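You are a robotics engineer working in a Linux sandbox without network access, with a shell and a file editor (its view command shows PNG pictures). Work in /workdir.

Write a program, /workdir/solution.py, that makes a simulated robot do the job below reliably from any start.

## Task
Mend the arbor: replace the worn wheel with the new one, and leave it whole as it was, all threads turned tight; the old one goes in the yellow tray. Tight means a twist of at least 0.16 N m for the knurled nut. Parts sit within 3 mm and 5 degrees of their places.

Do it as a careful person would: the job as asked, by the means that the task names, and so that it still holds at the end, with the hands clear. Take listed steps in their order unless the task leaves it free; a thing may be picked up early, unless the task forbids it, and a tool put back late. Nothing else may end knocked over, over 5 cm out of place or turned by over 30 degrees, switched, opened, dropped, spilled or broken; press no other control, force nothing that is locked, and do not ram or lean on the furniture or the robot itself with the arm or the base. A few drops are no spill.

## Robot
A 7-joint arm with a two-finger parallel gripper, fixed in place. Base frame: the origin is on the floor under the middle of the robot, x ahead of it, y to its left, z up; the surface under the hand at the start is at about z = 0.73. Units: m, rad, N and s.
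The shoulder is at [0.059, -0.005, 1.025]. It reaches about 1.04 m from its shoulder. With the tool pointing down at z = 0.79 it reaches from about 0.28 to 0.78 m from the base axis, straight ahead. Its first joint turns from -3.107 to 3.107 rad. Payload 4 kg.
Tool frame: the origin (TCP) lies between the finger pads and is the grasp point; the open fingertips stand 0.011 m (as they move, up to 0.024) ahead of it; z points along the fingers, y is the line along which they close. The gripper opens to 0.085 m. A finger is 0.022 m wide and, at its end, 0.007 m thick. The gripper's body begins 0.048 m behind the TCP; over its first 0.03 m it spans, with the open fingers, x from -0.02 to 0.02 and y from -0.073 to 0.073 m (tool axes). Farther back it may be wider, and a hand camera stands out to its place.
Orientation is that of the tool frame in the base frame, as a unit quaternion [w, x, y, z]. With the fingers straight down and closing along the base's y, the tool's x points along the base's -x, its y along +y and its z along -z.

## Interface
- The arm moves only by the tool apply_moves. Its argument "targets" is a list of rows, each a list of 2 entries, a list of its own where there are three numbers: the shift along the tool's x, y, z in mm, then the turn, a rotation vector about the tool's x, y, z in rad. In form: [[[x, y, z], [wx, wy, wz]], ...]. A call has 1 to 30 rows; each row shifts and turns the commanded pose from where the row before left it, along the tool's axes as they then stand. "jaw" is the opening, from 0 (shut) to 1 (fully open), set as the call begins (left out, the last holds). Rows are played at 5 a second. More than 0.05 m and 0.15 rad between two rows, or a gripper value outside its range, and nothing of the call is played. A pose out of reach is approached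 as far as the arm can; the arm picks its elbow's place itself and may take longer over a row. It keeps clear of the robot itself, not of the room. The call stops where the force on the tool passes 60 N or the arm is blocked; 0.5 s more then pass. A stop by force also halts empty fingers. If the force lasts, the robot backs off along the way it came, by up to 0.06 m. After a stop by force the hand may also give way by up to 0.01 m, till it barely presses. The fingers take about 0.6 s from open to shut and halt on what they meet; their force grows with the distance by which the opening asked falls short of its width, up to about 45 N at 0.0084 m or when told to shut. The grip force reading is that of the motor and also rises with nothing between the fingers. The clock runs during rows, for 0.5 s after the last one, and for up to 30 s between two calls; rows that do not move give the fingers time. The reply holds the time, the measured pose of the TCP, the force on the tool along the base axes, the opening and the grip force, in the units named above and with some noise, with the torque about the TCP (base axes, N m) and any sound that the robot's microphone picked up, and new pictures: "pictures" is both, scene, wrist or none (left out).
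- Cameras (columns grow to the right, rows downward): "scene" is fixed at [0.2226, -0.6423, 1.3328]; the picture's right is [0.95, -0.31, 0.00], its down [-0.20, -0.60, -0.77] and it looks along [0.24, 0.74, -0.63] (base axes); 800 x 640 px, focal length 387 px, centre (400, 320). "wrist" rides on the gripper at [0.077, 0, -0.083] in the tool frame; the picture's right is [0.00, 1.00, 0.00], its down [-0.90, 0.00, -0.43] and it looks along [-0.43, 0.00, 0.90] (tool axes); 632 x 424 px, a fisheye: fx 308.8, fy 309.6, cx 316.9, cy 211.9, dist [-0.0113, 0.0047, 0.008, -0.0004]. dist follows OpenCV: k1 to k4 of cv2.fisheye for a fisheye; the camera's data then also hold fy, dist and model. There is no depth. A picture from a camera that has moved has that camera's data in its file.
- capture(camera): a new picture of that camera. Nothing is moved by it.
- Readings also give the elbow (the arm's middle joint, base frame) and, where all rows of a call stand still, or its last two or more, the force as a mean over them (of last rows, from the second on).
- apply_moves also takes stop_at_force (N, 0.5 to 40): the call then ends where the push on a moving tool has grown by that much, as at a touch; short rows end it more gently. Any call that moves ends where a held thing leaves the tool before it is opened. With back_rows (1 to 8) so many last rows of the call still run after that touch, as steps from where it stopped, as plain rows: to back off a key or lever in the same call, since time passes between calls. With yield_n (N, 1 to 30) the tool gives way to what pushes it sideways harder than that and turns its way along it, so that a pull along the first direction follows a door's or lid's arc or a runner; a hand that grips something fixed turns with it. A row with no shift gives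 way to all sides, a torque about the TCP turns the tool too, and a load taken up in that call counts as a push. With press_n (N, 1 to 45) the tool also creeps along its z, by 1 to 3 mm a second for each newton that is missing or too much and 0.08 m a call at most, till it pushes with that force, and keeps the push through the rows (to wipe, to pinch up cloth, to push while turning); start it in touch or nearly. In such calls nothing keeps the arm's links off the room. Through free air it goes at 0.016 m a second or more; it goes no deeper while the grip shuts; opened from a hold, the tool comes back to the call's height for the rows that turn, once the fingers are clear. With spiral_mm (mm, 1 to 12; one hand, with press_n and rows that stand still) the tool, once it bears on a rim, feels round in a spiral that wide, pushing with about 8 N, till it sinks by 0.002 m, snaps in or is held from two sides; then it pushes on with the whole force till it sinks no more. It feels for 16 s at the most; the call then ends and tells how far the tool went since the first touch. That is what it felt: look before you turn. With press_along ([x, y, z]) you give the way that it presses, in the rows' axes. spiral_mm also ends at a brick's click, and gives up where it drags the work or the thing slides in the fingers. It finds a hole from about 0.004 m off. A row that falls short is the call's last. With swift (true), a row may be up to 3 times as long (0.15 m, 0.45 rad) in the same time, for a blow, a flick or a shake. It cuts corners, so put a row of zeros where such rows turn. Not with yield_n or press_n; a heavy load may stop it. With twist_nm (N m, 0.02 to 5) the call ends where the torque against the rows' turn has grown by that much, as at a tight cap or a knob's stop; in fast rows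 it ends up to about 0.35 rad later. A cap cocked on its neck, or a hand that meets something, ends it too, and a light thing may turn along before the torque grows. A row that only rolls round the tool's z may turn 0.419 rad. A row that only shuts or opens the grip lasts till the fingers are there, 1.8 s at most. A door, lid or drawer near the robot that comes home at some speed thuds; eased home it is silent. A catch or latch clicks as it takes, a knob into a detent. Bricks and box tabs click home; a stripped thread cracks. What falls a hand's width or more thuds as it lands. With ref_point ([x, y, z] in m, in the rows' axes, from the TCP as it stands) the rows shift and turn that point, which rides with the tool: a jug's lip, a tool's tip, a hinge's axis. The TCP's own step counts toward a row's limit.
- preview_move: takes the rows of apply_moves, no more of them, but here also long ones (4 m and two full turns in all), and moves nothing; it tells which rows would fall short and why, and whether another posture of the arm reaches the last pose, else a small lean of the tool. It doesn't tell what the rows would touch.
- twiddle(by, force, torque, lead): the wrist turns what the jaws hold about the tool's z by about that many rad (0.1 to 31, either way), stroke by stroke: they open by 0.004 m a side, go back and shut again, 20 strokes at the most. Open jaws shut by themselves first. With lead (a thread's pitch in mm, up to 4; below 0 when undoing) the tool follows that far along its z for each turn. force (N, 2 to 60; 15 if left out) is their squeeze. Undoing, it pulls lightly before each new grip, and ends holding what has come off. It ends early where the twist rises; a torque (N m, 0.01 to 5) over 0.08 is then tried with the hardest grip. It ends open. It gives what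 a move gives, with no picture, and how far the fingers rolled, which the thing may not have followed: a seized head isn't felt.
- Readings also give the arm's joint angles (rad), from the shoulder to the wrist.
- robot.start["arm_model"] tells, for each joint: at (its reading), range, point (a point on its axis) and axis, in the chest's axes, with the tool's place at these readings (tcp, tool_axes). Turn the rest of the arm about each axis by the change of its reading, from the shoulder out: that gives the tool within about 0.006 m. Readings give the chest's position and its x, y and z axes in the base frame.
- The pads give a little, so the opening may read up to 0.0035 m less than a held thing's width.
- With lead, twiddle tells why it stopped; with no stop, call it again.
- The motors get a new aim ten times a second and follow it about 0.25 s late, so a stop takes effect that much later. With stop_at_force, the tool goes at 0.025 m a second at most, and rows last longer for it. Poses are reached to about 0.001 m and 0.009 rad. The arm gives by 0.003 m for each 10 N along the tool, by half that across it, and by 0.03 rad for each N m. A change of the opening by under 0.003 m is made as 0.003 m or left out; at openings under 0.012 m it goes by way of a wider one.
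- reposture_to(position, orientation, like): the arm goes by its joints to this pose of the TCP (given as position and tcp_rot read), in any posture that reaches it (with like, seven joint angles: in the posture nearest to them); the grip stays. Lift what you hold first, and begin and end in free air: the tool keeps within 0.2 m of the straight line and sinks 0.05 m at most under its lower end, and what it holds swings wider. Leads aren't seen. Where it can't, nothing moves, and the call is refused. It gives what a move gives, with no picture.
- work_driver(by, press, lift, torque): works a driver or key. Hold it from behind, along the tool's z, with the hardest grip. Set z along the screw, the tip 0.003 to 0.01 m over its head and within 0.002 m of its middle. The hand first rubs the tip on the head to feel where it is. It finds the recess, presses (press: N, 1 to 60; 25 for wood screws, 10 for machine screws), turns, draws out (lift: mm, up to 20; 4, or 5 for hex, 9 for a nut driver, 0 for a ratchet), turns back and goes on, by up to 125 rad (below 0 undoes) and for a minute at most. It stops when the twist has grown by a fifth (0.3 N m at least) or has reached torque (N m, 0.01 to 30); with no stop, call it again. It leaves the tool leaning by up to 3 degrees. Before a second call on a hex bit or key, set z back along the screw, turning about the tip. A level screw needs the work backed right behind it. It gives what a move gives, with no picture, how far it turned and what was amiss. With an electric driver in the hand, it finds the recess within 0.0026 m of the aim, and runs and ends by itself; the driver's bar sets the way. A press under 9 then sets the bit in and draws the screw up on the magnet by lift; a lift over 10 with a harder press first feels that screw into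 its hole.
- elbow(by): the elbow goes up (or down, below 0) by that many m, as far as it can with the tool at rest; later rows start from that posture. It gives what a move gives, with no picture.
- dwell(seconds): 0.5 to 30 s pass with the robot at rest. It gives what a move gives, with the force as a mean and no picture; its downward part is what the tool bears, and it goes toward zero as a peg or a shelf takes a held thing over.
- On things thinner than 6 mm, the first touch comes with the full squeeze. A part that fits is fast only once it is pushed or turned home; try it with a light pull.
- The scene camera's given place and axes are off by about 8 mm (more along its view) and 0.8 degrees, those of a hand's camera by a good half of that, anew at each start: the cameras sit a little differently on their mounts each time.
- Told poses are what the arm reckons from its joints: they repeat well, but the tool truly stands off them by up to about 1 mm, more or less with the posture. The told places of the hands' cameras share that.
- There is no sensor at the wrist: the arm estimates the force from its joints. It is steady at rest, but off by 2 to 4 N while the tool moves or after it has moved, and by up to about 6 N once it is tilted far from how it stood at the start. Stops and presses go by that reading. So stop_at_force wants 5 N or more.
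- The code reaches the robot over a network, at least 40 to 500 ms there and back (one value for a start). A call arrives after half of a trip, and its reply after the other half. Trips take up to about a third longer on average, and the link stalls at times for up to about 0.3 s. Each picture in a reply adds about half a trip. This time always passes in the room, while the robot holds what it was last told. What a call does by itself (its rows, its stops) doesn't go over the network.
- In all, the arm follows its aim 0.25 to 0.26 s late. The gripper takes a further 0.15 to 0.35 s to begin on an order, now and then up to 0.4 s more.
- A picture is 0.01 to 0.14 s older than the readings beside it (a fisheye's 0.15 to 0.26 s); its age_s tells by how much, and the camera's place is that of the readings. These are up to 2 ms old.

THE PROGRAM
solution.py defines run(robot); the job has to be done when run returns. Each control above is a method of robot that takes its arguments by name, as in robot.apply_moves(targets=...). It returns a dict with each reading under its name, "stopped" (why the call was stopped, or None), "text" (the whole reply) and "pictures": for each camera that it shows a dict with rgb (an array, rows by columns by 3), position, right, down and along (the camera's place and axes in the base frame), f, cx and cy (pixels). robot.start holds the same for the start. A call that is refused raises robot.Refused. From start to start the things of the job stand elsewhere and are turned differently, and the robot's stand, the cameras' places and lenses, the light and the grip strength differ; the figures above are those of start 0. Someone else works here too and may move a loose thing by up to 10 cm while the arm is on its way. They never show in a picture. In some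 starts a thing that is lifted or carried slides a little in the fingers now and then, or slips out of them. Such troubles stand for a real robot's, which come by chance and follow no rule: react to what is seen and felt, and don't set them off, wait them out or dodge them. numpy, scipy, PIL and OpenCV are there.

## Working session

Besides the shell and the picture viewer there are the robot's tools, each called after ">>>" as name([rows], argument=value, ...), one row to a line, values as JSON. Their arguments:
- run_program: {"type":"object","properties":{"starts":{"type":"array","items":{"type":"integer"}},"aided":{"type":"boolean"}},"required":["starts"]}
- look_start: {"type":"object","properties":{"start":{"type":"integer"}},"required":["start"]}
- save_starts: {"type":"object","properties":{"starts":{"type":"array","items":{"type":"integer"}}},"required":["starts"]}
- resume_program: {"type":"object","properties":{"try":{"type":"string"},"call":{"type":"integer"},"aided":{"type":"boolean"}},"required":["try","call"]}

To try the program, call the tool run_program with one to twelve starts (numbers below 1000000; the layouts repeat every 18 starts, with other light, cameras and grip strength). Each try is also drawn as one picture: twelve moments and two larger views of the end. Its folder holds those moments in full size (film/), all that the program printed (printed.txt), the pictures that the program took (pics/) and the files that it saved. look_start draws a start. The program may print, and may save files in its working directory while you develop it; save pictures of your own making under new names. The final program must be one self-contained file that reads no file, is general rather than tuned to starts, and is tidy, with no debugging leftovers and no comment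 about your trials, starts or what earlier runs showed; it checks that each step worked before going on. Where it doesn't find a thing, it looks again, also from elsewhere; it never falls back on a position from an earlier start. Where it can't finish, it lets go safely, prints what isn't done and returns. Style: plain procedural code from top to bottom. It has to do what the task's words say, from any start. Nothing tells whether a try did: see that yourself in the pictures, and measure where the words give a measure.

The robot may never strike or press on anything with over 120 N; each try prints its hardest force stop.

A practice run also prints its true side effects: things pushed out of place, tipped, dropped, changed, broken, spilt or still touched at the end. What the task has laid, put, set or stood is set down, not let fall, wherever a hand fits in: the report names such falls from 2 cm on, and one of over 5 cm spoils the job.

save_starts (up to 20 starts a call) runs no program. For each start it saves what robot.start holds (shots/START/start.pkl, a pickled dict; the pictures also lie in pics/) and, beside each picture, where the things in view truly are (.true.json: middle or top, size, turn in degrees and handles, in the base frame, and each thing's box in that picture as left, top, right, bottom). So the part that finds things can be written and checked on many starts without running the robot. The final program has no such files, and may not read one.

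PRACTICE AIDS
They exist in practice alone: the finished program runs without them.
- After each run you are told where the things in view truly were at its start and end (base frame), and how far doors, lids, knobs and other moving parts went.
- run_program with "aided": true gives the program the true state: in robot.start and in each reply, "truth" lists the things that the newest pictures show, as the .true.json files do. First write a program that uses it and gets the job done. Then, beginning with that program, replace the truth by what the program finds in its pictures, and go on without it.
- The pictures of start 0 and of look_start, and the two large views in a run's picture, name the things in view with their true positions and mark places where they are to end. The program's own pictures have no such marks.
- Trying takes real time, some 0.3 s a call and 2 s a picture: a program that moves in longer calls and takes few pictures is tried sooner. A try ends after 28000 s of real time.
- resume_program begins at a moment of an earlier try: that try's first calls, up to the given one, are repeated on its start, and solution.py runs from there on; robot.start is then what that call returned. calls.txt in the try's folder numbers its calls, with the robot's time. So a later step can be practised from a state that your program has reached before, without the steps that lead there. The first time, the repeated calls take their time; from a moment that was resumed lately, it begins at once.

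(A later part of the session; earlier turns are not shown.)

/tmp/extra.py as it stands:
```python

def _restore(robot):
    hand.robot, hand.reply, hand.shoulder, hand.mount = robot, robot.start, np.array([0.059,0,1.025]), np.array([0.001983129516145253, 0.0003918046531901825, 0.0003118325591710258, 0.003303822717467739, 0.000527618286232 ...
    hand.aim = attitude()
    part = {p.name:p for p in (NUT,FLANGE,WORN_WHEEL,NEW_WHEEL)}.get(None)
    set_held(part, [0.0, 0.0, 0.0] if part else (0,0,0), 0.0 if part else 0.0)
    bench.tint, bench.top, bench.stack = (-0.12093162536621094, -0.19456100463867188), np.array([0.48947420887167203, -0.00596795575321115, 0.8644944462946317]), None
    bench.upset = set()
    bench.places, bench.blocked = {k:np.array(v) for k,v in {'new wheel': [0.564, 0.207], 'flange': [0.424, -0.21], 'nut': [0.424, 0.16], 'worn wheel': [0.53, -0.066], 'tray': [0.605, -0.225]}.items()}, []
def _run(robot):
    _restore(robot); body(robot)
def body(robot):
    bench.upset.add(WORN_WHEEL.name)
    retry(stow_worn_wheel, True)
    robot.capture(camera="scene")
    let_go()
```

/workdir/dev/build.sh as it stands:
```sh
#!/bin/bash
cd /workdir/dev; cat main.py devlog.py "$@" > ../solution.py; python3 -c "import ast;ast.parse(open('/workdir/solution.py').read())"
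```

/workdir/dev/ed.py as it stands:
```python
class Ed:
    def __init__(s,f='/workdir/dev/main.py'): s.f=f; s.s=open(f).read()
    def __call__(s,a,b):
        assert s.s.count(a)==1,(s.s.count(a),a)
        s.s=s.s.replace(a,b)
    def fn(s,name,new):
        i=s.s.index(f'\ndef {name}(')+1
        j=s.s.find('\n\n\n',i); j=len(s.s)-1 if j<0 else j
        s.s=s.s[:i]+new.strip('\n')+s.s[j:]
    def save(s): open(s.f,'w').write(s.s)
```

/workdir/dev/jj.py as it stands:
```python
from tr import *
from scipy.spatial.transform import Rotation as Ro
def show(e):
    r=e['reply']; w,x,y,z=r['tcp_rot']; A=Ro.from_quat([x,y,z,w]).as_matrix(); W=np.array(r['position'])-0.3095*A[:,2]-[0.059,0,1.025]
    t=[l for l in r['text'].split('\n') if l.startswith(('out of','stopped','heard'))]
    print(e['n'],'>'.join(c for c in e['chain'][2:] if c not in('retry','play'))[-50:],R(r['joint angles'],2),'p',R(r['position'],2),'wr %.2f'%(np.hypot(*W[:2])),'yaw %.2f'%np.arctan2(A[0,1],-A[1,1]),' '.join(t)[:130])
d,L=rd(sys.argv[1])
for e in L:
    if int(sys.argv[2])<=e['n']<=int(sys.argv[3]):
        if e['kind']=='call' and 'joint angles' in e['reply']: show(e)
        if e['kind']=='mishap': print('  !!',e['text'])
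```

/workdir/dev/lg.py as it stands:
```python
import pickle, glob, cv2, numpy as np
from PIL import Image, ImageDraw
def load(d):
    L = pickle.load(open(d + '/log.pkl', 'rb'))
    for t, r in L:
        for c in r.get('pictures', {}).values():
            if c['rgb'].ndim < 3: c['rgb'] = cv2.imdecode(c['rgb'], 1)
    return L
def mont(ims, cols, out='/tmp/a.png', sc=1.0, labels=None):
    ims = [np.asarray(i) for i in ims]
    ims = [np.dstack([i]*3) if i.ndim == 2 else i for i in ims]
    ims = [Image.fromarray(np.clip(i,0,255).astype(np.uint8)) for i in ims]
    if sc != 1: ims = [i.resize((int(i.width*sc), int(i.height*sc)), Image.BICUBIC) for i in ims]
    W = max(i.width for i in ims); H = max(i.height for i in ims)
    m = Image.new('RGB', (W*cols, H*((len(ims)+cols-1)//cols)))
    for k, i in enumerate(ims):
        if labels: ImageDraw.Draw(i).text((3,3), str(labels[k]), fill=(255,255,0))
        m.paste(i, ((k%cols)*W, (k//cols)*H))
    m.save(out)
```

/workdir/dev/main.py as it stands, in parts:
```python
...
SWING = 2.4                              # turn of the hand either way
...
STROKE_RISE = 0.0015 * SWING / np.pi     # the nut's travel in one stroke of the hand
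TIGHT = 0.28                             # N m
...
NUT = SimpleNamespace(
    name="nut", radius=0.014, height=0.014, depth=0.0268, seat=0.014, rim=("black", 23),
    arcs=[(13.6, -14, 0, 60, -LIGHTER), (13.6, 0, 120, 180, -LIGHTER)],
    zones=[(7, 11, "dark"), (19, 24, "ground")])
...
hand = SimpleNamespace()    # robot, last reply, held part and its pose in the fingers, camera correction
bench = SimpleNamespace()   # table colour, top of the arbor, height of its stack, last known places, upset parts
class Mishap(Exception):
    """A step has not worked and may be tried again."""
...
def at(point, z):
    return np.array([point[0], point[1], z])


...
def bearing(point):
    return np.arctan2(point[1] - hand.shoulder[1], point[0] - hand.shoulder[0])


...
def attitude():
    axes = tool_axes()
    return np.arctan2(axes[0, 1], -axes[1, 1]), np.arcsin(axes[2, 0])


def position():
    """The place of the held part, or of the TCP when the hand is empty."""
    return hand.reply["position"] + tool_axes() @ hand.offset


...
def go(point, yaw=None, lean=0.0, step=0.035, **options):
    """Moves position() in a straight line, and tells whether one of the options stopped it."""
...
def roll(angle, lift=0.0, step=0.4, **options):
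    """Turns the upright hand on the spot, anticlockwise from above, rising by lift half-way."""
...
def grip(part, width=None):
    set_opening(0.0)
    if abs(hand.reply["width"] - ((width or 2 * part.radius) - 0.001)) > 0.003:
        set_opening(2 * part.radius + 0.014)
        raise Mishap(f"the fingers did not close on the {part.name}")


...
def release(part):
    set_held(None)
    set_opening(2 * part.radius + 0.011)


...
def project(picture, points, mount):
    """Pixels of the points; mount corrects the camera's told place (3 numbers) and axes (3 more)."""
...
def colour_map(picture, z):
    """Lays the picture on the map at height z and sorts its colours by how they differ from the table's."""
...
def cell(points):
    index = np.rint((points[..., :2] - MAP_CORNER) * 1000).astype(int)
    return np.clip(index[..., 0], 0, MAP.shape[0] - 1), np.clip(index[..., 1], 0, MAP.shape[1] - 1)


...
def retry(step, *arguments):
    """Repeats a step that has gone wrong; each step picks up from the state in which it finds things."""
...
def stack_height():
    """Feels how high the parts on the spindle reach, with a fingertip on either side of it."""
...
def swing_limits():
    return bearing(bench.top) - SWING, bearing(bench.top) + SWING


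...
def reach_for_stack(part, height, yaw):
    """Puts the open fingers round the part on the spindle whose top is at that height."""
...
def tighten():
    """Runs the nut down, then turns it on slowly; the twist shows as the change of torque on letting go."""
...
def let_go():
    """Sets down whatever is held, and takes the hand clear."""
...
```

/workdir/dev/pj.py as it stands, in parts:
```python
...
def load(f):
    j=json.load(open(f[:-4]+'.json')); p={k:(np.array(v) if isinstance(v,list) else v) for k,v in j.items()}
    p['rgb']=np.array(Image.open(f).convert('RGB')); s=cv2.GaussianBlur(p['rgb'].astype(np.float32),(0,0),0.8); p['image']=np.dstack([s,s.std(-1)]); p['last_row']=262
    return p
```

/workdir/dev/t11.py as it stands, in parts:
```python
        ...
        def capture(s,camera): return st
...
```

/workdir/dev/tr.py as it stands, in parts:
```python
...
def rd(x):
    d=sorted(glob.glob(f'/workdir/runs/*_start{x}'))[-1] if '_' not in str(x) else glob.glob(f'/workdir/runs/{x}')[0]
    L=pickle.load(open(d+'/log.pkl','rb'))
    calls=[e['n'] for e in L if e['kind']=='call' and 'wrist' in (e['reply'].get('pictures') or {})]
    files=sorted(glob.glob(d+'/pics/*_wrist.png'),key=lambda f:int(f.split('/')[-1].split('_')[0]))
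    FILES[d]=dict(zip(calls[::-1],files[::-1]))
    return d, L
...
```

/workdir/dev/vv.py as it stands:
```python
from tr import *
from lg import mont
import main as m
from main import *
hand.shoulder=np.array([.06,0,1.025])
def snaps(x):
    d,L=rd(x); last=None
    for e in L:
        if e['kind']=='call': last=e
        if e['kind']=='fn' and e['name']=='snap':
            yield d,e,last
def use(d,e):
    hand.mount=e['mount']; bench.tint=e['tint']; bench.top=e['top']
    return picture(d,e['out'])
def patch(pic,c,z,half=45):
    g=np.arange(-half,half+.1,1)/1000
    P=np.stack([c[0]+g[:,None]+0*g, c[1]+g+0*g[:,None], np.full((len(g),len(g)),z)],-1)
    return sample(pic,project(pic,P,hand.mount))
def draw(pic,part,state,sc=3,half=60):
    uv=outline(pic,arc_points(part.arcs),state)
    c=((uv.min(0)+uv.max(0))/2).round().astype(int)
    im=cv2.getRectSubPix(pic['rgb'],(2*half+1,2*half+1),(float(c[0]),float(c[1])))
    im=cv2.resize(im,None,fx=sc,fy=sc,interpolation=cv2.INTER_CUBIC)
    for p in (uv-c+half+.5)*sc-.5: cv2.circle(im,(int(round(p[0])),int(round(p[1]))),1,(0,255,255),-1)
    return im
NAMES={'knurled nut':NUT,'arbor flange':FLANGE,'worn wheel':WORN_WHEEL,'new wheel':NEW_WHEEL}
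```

```bash
cd /workdir/dev; grep -il "crack" ../runs/*/printed.txt ../runs/*/calls.txt | head -3; python3 - <<'EOF'
import glob,pickle,collections
c=collections.Counter()
for f in glob.glob('/workdir/runs/03*/log.pkl'):
    for e in pickle.load(open(f,'rb')):
        if e['kind']=='call':
            for l in str(e['reply'].get('text','')).split('\n'):
                if l.startswith('heard'): c[l[:50]]+=1
print(c.most_common(10))
EOF
python3 - <<'EOF'
from ed import *
r=Ed()
r("TIGHT = 0.28                             # N m","TIGHT = 0.18                             # N m")
r.fn("tighten",'''def tighten():
    """Runs the nut down and turns it on slowly, until the change of torque on letting go has twice shown it tight."""
    first, last = swing_limits()
    reach_for_stack(NUT, stack_height(), last)
    bench.stack, height, times_tight = None, position()[2], 0
    for _ in range(18):
        grip(NUT)
        if roll(first + 0.8 - attitude()[0], lift=-0.8 * STROKE_RISE, twist_nm=0.25):
            roll(-0.76, step=0.04)
            torque = hand.reply["wrist_torque"][2]
            release(NUT)
            times_tight += torque - hand.reply["wrist_torque"][2] > TIGHT
            if times_tight == 2:
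                break
        else:
            release(NUT)
            height = max(height - 0.8 * STROKE_RISE, bench.top[2] - NUT.height + NUT.depth)
        roll(last - attitude()[0])
        go(at(bench.top, height), last)
    if times_tight < 2:
        raise Mishap("the nut does not come tight")
    if abs(stack_height() - bench.top[2]) > 0.002:
        raise Mishap("the nut does not sit at its old height")
''')
r("for yaw in bearing(middle) + np.arange(-SWING, SWING + 0.01, 0.06):","for yaw in bearing(middle) + np.arange(-50, 51) * 0.06:")
r.save()
EOF
awk 'length>120' main.py; python3 tr.py 033_start4022 590 625 | grep -v "^   " | cut -c1-110 | head -40
```

```text
[('heard: thud', 21), ('heard: thud, thud, thud', 1), ('heard: thud, thud', 1)]
590 978s >put_on>put_on>pick_up>search>look>set_opening x1 {'jaw': 1.0} p[0.3914, -0.0803, 0.9008] F[-0.0, 2.0
591 981s un>put_on>put_on>pick_up>search>look>travel>go x16  p[0.3451, -0.0826, 0.9305] F[3.0, 2.0, -1.0] Tz0.
592 SNAP run>put_on>put_on>pick_up>search>look>snap new wh[0.541, -0.136, 0.83]/0 arbor [0.388, -0.094, 0.736]
593 983s run>put_on>put_on>pick_up>travel>go x3  p[0.3871, -0.0936, 0.9005] F[1.0, 1.0, -2.0] Tz0.29 w0.0853 
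594 984s run>put_on>put_on>pick_up>travel>go x4  p[0.3861, -0.0943, 0.8133] F[1.0, 1.0, 1.0] Tz0.32 w0.0853 
595 SNAP run>put_on>put_on>pick_up>snap new wh[0.541, -0.136, 0.83]/0 arbor [0.388, -0.094, 0.736]/0 knurle[0.
596 986s run>put_on>put_on>pick_up>close_in>set_opening x1 {'jaw': 0.541} p[0.3861, -0.0942, 0.8134] F[0.0, 1.
597 987s run>put_on>put_on>pick_up>close_in>go x2  p[0.3868, -0.0932, 0.7994] F[2.0, 1.0, -1.0] Tz0.16 w0.0464
598 990s run>put_on>put_on>pick_up>close_in>go x13 {'stop_at_force': 7} p[0.3866, -0.0933, 0.7547] F[2.0, 1.0,
599 992s ut_on>put_on>pick_up>close_in>grip>set_opening x1 {'jaw': 0.0} p[0.3867, -0.0943, 0.7547] F[2.0, 1.0,
600 993s t_on>put_on>pick_up>close_in>carry>set_opening x1 {'jaw': 0.339} p[0.3869, -0.0933, 0.7548] F[2.0, 2.
601 994s run>put_on>put_on>pick_up>go x3  p[0.3867, -0.0937, 0.7996] F[2.0, 0.0, -1.0] Tz0.24 w0.0328 
602 996s run>put_on>put_on>slide_on>travel>rise>go x4  p[0.3865, -0.0935, 0.9014] F[2.0, 1.0, -2.0] Tz0.2 w0.0
603 997s run>put_on>put_on>slide_on>travel>go x6  p[0.5413, -0.1364, 0.9011] F[2.0, 2.0, -2.0] Tz0.31 w0.0328 
604 1001s run>put_on>put_on>slide_on>go x13  p[0.5393, -0.1364, 0.9018] F[1.0, 0.0, -2.0] Tz0.26 w0.0328 
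605 SNAP run>put_on>put_on>slide_on>check_grip>snap new wh[0.541, -0.136, 0.83]/0 arbor [0.54, -0.136, 0.883]/
606 1002s run>put_on>put_on>slide_on>go x2  p[0.5397, -0.1356, 0.8967] F[1.0, -1.0, -2.0] Tz0.36 w0.0328 
607 1003s run>put_on>put_on>slide_on>go x2  p[0.5397, -0.1356, 0.8965] F[1.0, -1.0, -2.0] Tz0.35 w0.0328 
608 1006s run>put_on>put_on>slide_on>lower>go x14 {'stop_at_force': 7} p[0.5402, -0.1362, 0.8627] F[0.0, 0.0, 
609 1007s run>put_on>put_on>slide_on>release>set_opening x1 {'jaw': 0.529} p[0.5402, -0.1362, 0.8628] F[1.0, 0
610 1008s t_on>put_on>is_on_spindle>stack_height>rise>go x3  p[0.5401, -0.1365, 0.9005] F[2.0, 1.0, -2.0] Tz0.
611 1010s >put_on>is_on_spindle>stack_height>set_opening x1 {'jaw': 0.212} p[0.5401, -0.1366, 0.9005] F[2.0, 1
612 1011s on>put_on>is_on_spindle>stack_height>travel>go x2  p[0.5402, -0.1356, 0.9005] F[2.0, -0.0, -2.0] Tz0
613 1013s _on>put_on>is_on_spindle>stack_height>lower>go x21 {'stop_at_force': 7} p[0.5404, -0.1357, 0.8738] F
614 1015s _on>put_on>is_on_spindle>stack_height>lower>go x13 {'stop_at_force': 7} p[0.5407, -0.1358, 0.8738] F
615 1016s un>put_on>put_on>is_on_spindle>stack_height>go x2  p[0.5403, -0.1357, 0.877] F[3.0, 2.0, 0.0] Tz0.19
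616 1017s run>put_on>put_on>pick_up>search>look>rise>go x2  p[0.54, -0.1358, 0.9005] F[1.0, 1.0, 0.0] Tz0.14 w
617 1018s >put_on>put_on>pick_up>search>look>set_opening x1 {'jaw': 1.0} p[0.54, -0.1358, 0.9002] F[1.0, 0.0, 
618 1021s un>put_on>put_on>pick_up>search>look>travel>go x13  p[0.4247, -0.0966, 0.9309] F[2.0, 1.0, 0.0] Tz0.
619 SNAP run>put_on>put_on>pick_up>search>look>snap new wh[0.541, -0.136, 0.83]/0 arbor [0.541, -0.136, 0.844]
620 1023s un>put_on>put_on>pick_up>search>look>travel>go x4  p[0.425, -0.0969, 1.0309] F[3.0, 0.0, -1.0] Tz0.1
621 SNAP run>put_on>put_on>pick_up>search>look>snap new wh[0.541, -0.136, 0.83]/0 arbor [0.541, -0.136, 0.844]
622 1026s un>put_on>put_on>pick_up>search>look>travel>go x7  p[0.5758, 0.0005, 1.031] F[3.0, 0.0, -1.0] Tz0.19
623 SNAP run>put_on>put_on>pick_up>search>look>snap new wh[0.541, -0.136, 0.83]/0 arbor [0.541, -0.136, 0.844]
624 1028s un>put_on>put_on>pick_up>search>look>travel>go x8  p[0.5785, 0.2418, 1.0295] F[2.0, 2.0, 0.0] Tz0.22
625 SNAP run>put_on>put_on>pick_up>search>look>snap new wh[0.541, -0.136, 0.83]/0 arbor [0.541, -0.136, 0.844]
```

```bash
cd /workdir/dev; cat > /tmp/body.py <<'EOF'
def body(robot):
    bench.upset.add(NUT.name)
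    retry(put_on, NUT)
    retry(tighten)
    robot.capture(camera="scene")
    let_go()
EOF
python3 resume.py 033_start4022 616 /tmp/body.py
```

```text
(no output)
```

>>> resume_program(try="033_start4022", call=616, aided=true)

```text
start 4022: the program ran to its end; ended at 1279 s after 317 calls; force stops 0; side effects: none; picture: runs/034_start4022/film.png
truly, at the start (base frame, m): arbor middle [0.541, -0.136, 0.796], turned -77.0 degrees; new wheel middle [0.492, 0.004, 0.747], turned 6.0 degrees; arbor flange middle [0.541, -0.136, 0.844], turned -77.0 degrees; knurled nut middle [0.541, -0.136, 0.857], turned -77.0 degrees; worn wheel middle [0.541, -0.136, 0.83], turned -77.0 degrees; tray top [0.547, -0.34, 0.734], turned -90.0 degrees; yellow tray middle [0.547, -0.34, 0.745], turned -90.0 degrees
truly, at the end (base frame, m): arbor middle [0.541, -0.136, 0.796], turned -77.0 degrees; new wheel middle [0.541, -0.136, 0.83], turned 24.0 degrees; arbor flange middle [0.541, -0.136, 0.844], turned 28.0 degrees; knurled nut middle [0.468, -0.108, 0.744], turned 178.0 degrees; worn wheel middle [0.548, -0.339, 0.742], turned -61.0 degrees; tray top [0.547, -0.34, 0.734], turned -90.0 degrees; wheel board middle [0.492, 0.097, 0.74], turned -76.0 degrees; yellow tray middle [0.547, -0.34, 0.745], turned -90.0 degrees; end stop middle [0.775, -0.145, 0.752], turned -103.0 degrees
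Trying again: the fingers do not get round the nut.
Trying again: the fingers do not get round the nut.
Trying again: the fingers do not get round the nut.
Trying again: the fingers do not get round the nut.
Trying again: the fingers do not get round the nut.
Trying again: the fingers do not get round the nut.
Trying again: the fingers do not get round the nut.
                   ~~~~~~^^^^^^^^^^^^^^^^^^^^^^^^^^^^^^^^^^^^^^^^^^^^^^^^^^^^^
  File "solution.py", line 447, in search
    raise Mishap(f"the {name} is nowhere to be seen")
<run_path>.Mishap: the nut is nowhere to be seen

During handling of the above exception, another exception occurred:

Traceback (most recent call last):
  File "solution.py", line 1011, in run
    _run(_Proxy(robot))
    ~~~~^^^^^^^^^^^^^^^
  File "solution.py", line 1027, in _run
    _restore(robot); body(robot)
                     ~~~~^^^^^^^
  File "solution.py", line 1030, in body
    retry(put_on, NUT)
    ~~~~~^^^^^^^^^^^^^
  File "solution.py", line 554, in retry
    return step(*arguments)
  File "solution.py", line 1000, in g
    try: out = f(*a, **k)
               ~^^^^^^^^^
  File "solution.py", line 874, in put_on
    pick_up(part)
    ~~~~~~~^^^^^^
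  File "solution.py", line 815, in pick_up
    lay_flat(part)
    ~~~~~~~~^^^^^^
  File "solution.py", line 805, in lay_flat
    tip(part, middle, yaw, lean, -lean, place, width=part.height)
    ~~~^^^^^^^^^^^^^^^^^^^^^^^^^^^^^^^^^^^^^^^^^^^^^^^^^^^^^^^^^^
  File "solution.py", line 1000, in g
    try: out = f(*a, **k)
               ~^^^^^^^^^
  File "solution.py", line 782, in tip
    close_in(part, middle, tcp, yaw, lean, width)
    ~~~~~~~~^^^^^^^^^^^^^^^^^^^^^^^^^^^^^^^^^^^^^
  File "solution.py", line 772, in close_in
    raise Mishap(f"the fingers do not get round the {part.name}")
<run_path>.Mishap: the fingers do not get round the nut
```

```bash
cd /workdir/dev; python3 tr.py 034_start4022 0 900 | grep "plan_grip\|close_in>go\|standing_outline \[arr" | cut -c1-200 | head -24; python3 jj.py 034_start4022 28 40 | cut -c1-250; cat > t21.py <<'EOF'
from vv import *
d,L=rd('034_start4022'); sn=None
for e in L:
    if e['kind']=='fn' and e['name']=='snap': sn=e
    if e['kind']=='fn' and e['name']=='plan_grip':
        pic=use(d,sn); c=e['args'][1]
        g=np.arange(-70,70.1,.25)/1000
        P=np.stack([c[0]-g[:,None]+0*g, c[1]-g+0*g[:,None], np.full((len(g),len(g)),c[2])],-1)
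        im=cv2.remap(pic['rgb'],project(pic,P,hand.mount).astype(np.float32),None,cv2.INTER_CUBIC)
        col=colour_map(pic,c[2]); m2=np.dstack([col['table'],col['black'],col['blue']])[cell(P)]*255
        Image.fromarray(np.hstack([im,m2.astype(np.uint8)])).save('/tmp/a.png'); break
EOF
python3 t21.py
```

```text
   standing_outline [array([ 0.46700001, -0.108     ]), array([2.22044605e-16, 1.00000000e+00, 0.00000000e+00])]
   standing_outline [array([ 0.46700001, -0.108     ]), array([2.22044605e-16, 1.00000000e+00, 0.00000000e+00])]
   plan_grip [array([ 0.46700001, -0.108     ,  0.7638    ]), np.float64(-3.1387708937545673), np.float64(0.0)]
35 1068s put_on>pick_up>lay_flat>tip>close_in>go x2  p[0.4673, -0.1081, 0.8088] F[1.0, 1.0, -3.0] Tz0.36 w0.0403 
36 1071s put_on>pick_up>lay_flat>tip>close_in>go x13 {'stop_at_force': 7} p[0.4669, -0.1088, 0.7743] F[1.0, 0.0, -1.0] Tz0.27 w0.0403 stopped in row 11: the force on the tool changed by as much as was
37 1072s put_on>pick_up>lay_flat>tip>close_in>go x4 {'stop_at_force': 7} p[0.4668, -0.1085, 0.7744] F[2.0, 1.0, -1.0] Tz0.28 w0.0403 stopped in row 3: the force on the tool changed by as much as was a
38 1075s put_on>pick_up>lay_flat>tip>close_in>go x30  p[0.467, -0.1087, 0.7812] F[0.0, 3.0, 0.0] Tz0.14 w0.0403 
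39 1076s put_on>pick_up>lay_flat>tip>close_in>go x18  p[0.467, -0.1088, 0.7811] F[0.0, 1.0, -1.0] Tz0.28 w0.0403 
   standing_outline [array([ 0.46515381, -0.09876923]), array([ 1.96116694e-01, -9.80580564e-01,  1.22464680e-16])]
   standing_outline [array([ 0.46515381, -0.09876923]), array([ 1.96116694e-01, -9.80580564e-01,  1.22464680e-16])]
   plan_grip [array([ 0.4648138 , -0.09702242,  0.76491986]), np.float64(-1.3785513508246405), np.float64(0.15000000000000002)]
84 1107s put_on>pick_up>lay_flat>tip>close_in>go x25  p[0.4653, -0.1076, 0.783] F[2.0, 0.0, 0.0] Tz0.09 w0.0403 
85 1108s put_on>pick_up>lay_flat>tip>close_in>go x25 {'stop_at_force': 7} p[0.4653, -0.1076, 0.783] F[2.0, 0.0, 0.0] Tz0.09 w0.0403 
86 1109s put_on>pick_up>lay_flat>tip>close_in>go x25  p[0.4653, -0.1076, 0.783] F[2.0, 0.0, 0.0] Tz0.09 w0.0403 
   standing_outline [array([ 0.46598077, -0.09740385]), array([ 1.96116694e-01, -9.80580564e-01,  1.22464680e-16])]
   standing_outline [array([ 0.46598077, -0.09740385]), array([ 1.96116694e-01, -9.80580564e-01,  1.22464680e-16])]
   plan_grip [array([ 0.46598077, -0.09740385,  0.7638    ]), np.float64(-2.934914022666281), np.float64(0.0)]
131 1140s put_on>pick_up>lay_flat>tip>close_in>go x30  p[0.4648, -0.1054, 0.7831] F[1.0, -0.0, 0.0] Tz0.01 w0.0403 
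132 1141s put_on>pick_up>lay_flat>tip>close_in>go x6  p[0.4648, -0.1054, 0.7831] F[1.0, -0.0, 0.0] Tz0.01 w0.0403 
133 1142s put_on>pick_up>lay_flat>tip>close_in>go x30 {'stop_at_force': 7} p[0.4648, -0.1054, 0.7831] F[1.0, -0.0, 0.0] Tz0.01 w0.0403 
134 1142s put_on>pick_up>lay_flat>tip>close_in>go x6 {'stop_at_force': 7} p[0.4648, -0.1054, 0.7831] F[1.0, -0.0, 0.0] Tz0.01 w0.0403 
135 1143s put_on>pick_up>lay_flat>tip>close_in>go x30  p[0.4648, -0.1054, 0.7831] F[1.0, -0.0, 0.0] Tz0.02 w0.0403 
136 1144s put_on>pick_up>lay_flat>tip>close_in>go x6  p[0.4648, -0.1054, 0.7831] F[1.0, -0.0, 0.0] Tz0.01 w0.0403 
   standing_outline [array([ 0.46576917, -0.09784614]), array([ 1.96113870e-01, -9.80581129e-01,  1.22464680e-16])]
28 put_on>pick_up>lay_flat>free_place>look>travel>go [0.65, 0.21, 1.1, 2.29, -0.32, 0.7, 0.4] p [0.34, -0.08, 0.9] wr 0.27 yaw -0.27 
30 put_on>pick_up>lay_flat>search>look>travel>go [0.58, 0.26, 1.03, 2.12, -0.39, 0.72, 0.43] p [0.43, -0.1, 0.93] wr 0.32 yaw -0.26 
32 put_on>pick_up>lay_flat>tip>travel>go [0.58, 0.96, 1.58, 1.84, -0.97, 1.43, -1.92] p [0.47, -0.11, 0.9] wr 0.42 yaw -3.14 
33 put_on>pick_up>lay_flat>tip>travel>go [0.54, 1.08, 1.45, 1.94, -1.14, 1.29, -1.83] p [0.47, -0.11, 0.82] wr 0.42 yaw -3.14 
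34 put_on>pick_up>lay_flat>tip>close_in>set_opening [0.54, 1.08, 1.45, 1.94, -1.14, 1.29, -1.83] p [0.47, -0.11, 0.82] wr 0.42 yaw -3.14 
35 put_on>pick_up>lay_flat>tip>close_in>go [0.54, 1.09, 1.43, 1.95, -1.16, 1.28, -1.82] p [0.47, -0.11, 0.81] wr 0.42 yaw -3.14 
36 put_on>pick_up>lay_flat>tip>close_in>go [0.5, 1.15, 1.37, 1.96, -1.24, 1.25, -1.78] p [0.47, -0.11, 0.77] wr 0.42 yaw -3.14 stopped in row 11: the force on the tool changed by as much as was asked; the commanded pose now lies on the row's line, as
37 put_on>pick_up>lay_flat>tip>close_in>go [0.51, 1.15, 1.37, 1.96, -1.24, 1.24, -1.79] p [0.47, -0.11, 0.77] wr 0.42 yaw 3.14 stopped in row 3: the force on the tool changed by as much as was asked; the commanded pose now lies on the row's line, as 
38 put_on>pick_up>lay_flat>tip>close_in>go [0.52, 1.54, 1.82, 1.96, -1.45, 1.78, -3.06] p [0.47, -0.11, 0.78] wr 0.42 yaw 1.76 out of reach, approached as far as the arm can: row 11 (row 11: joint 7 at its end (1 is at the shoulder); short by 0.0 m a
39 put_on>pick_up>lay_flat>tip>close_in>go [0.5, 1.64, 1.91, 1.96, -1.5, 1.91, -3.06] p [0.47, -0.11, 0.78] wr 0.42 yaw 1.75 out of reach, approached as far as the arm can: row 1 (row 1: joint 7 at its end (1 is at the shoulder); short by 0.001 m and
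  !! the fingers do not get round the nut
  !! the fingers do not get round the nut
40 put_on>pick_up>search>look>rise>go [0.5, 1.63, 1.91, 1.96, -1.5, 1.91, -3.06] p [0.47, -0.11, 0.78] wr 0.42 yaw 1.75 out of reach, approached as far as the arm can: row 1 (row 1: joint 7 at its end (1 is at the shoulder); short by 0.003 m and 0.14
```

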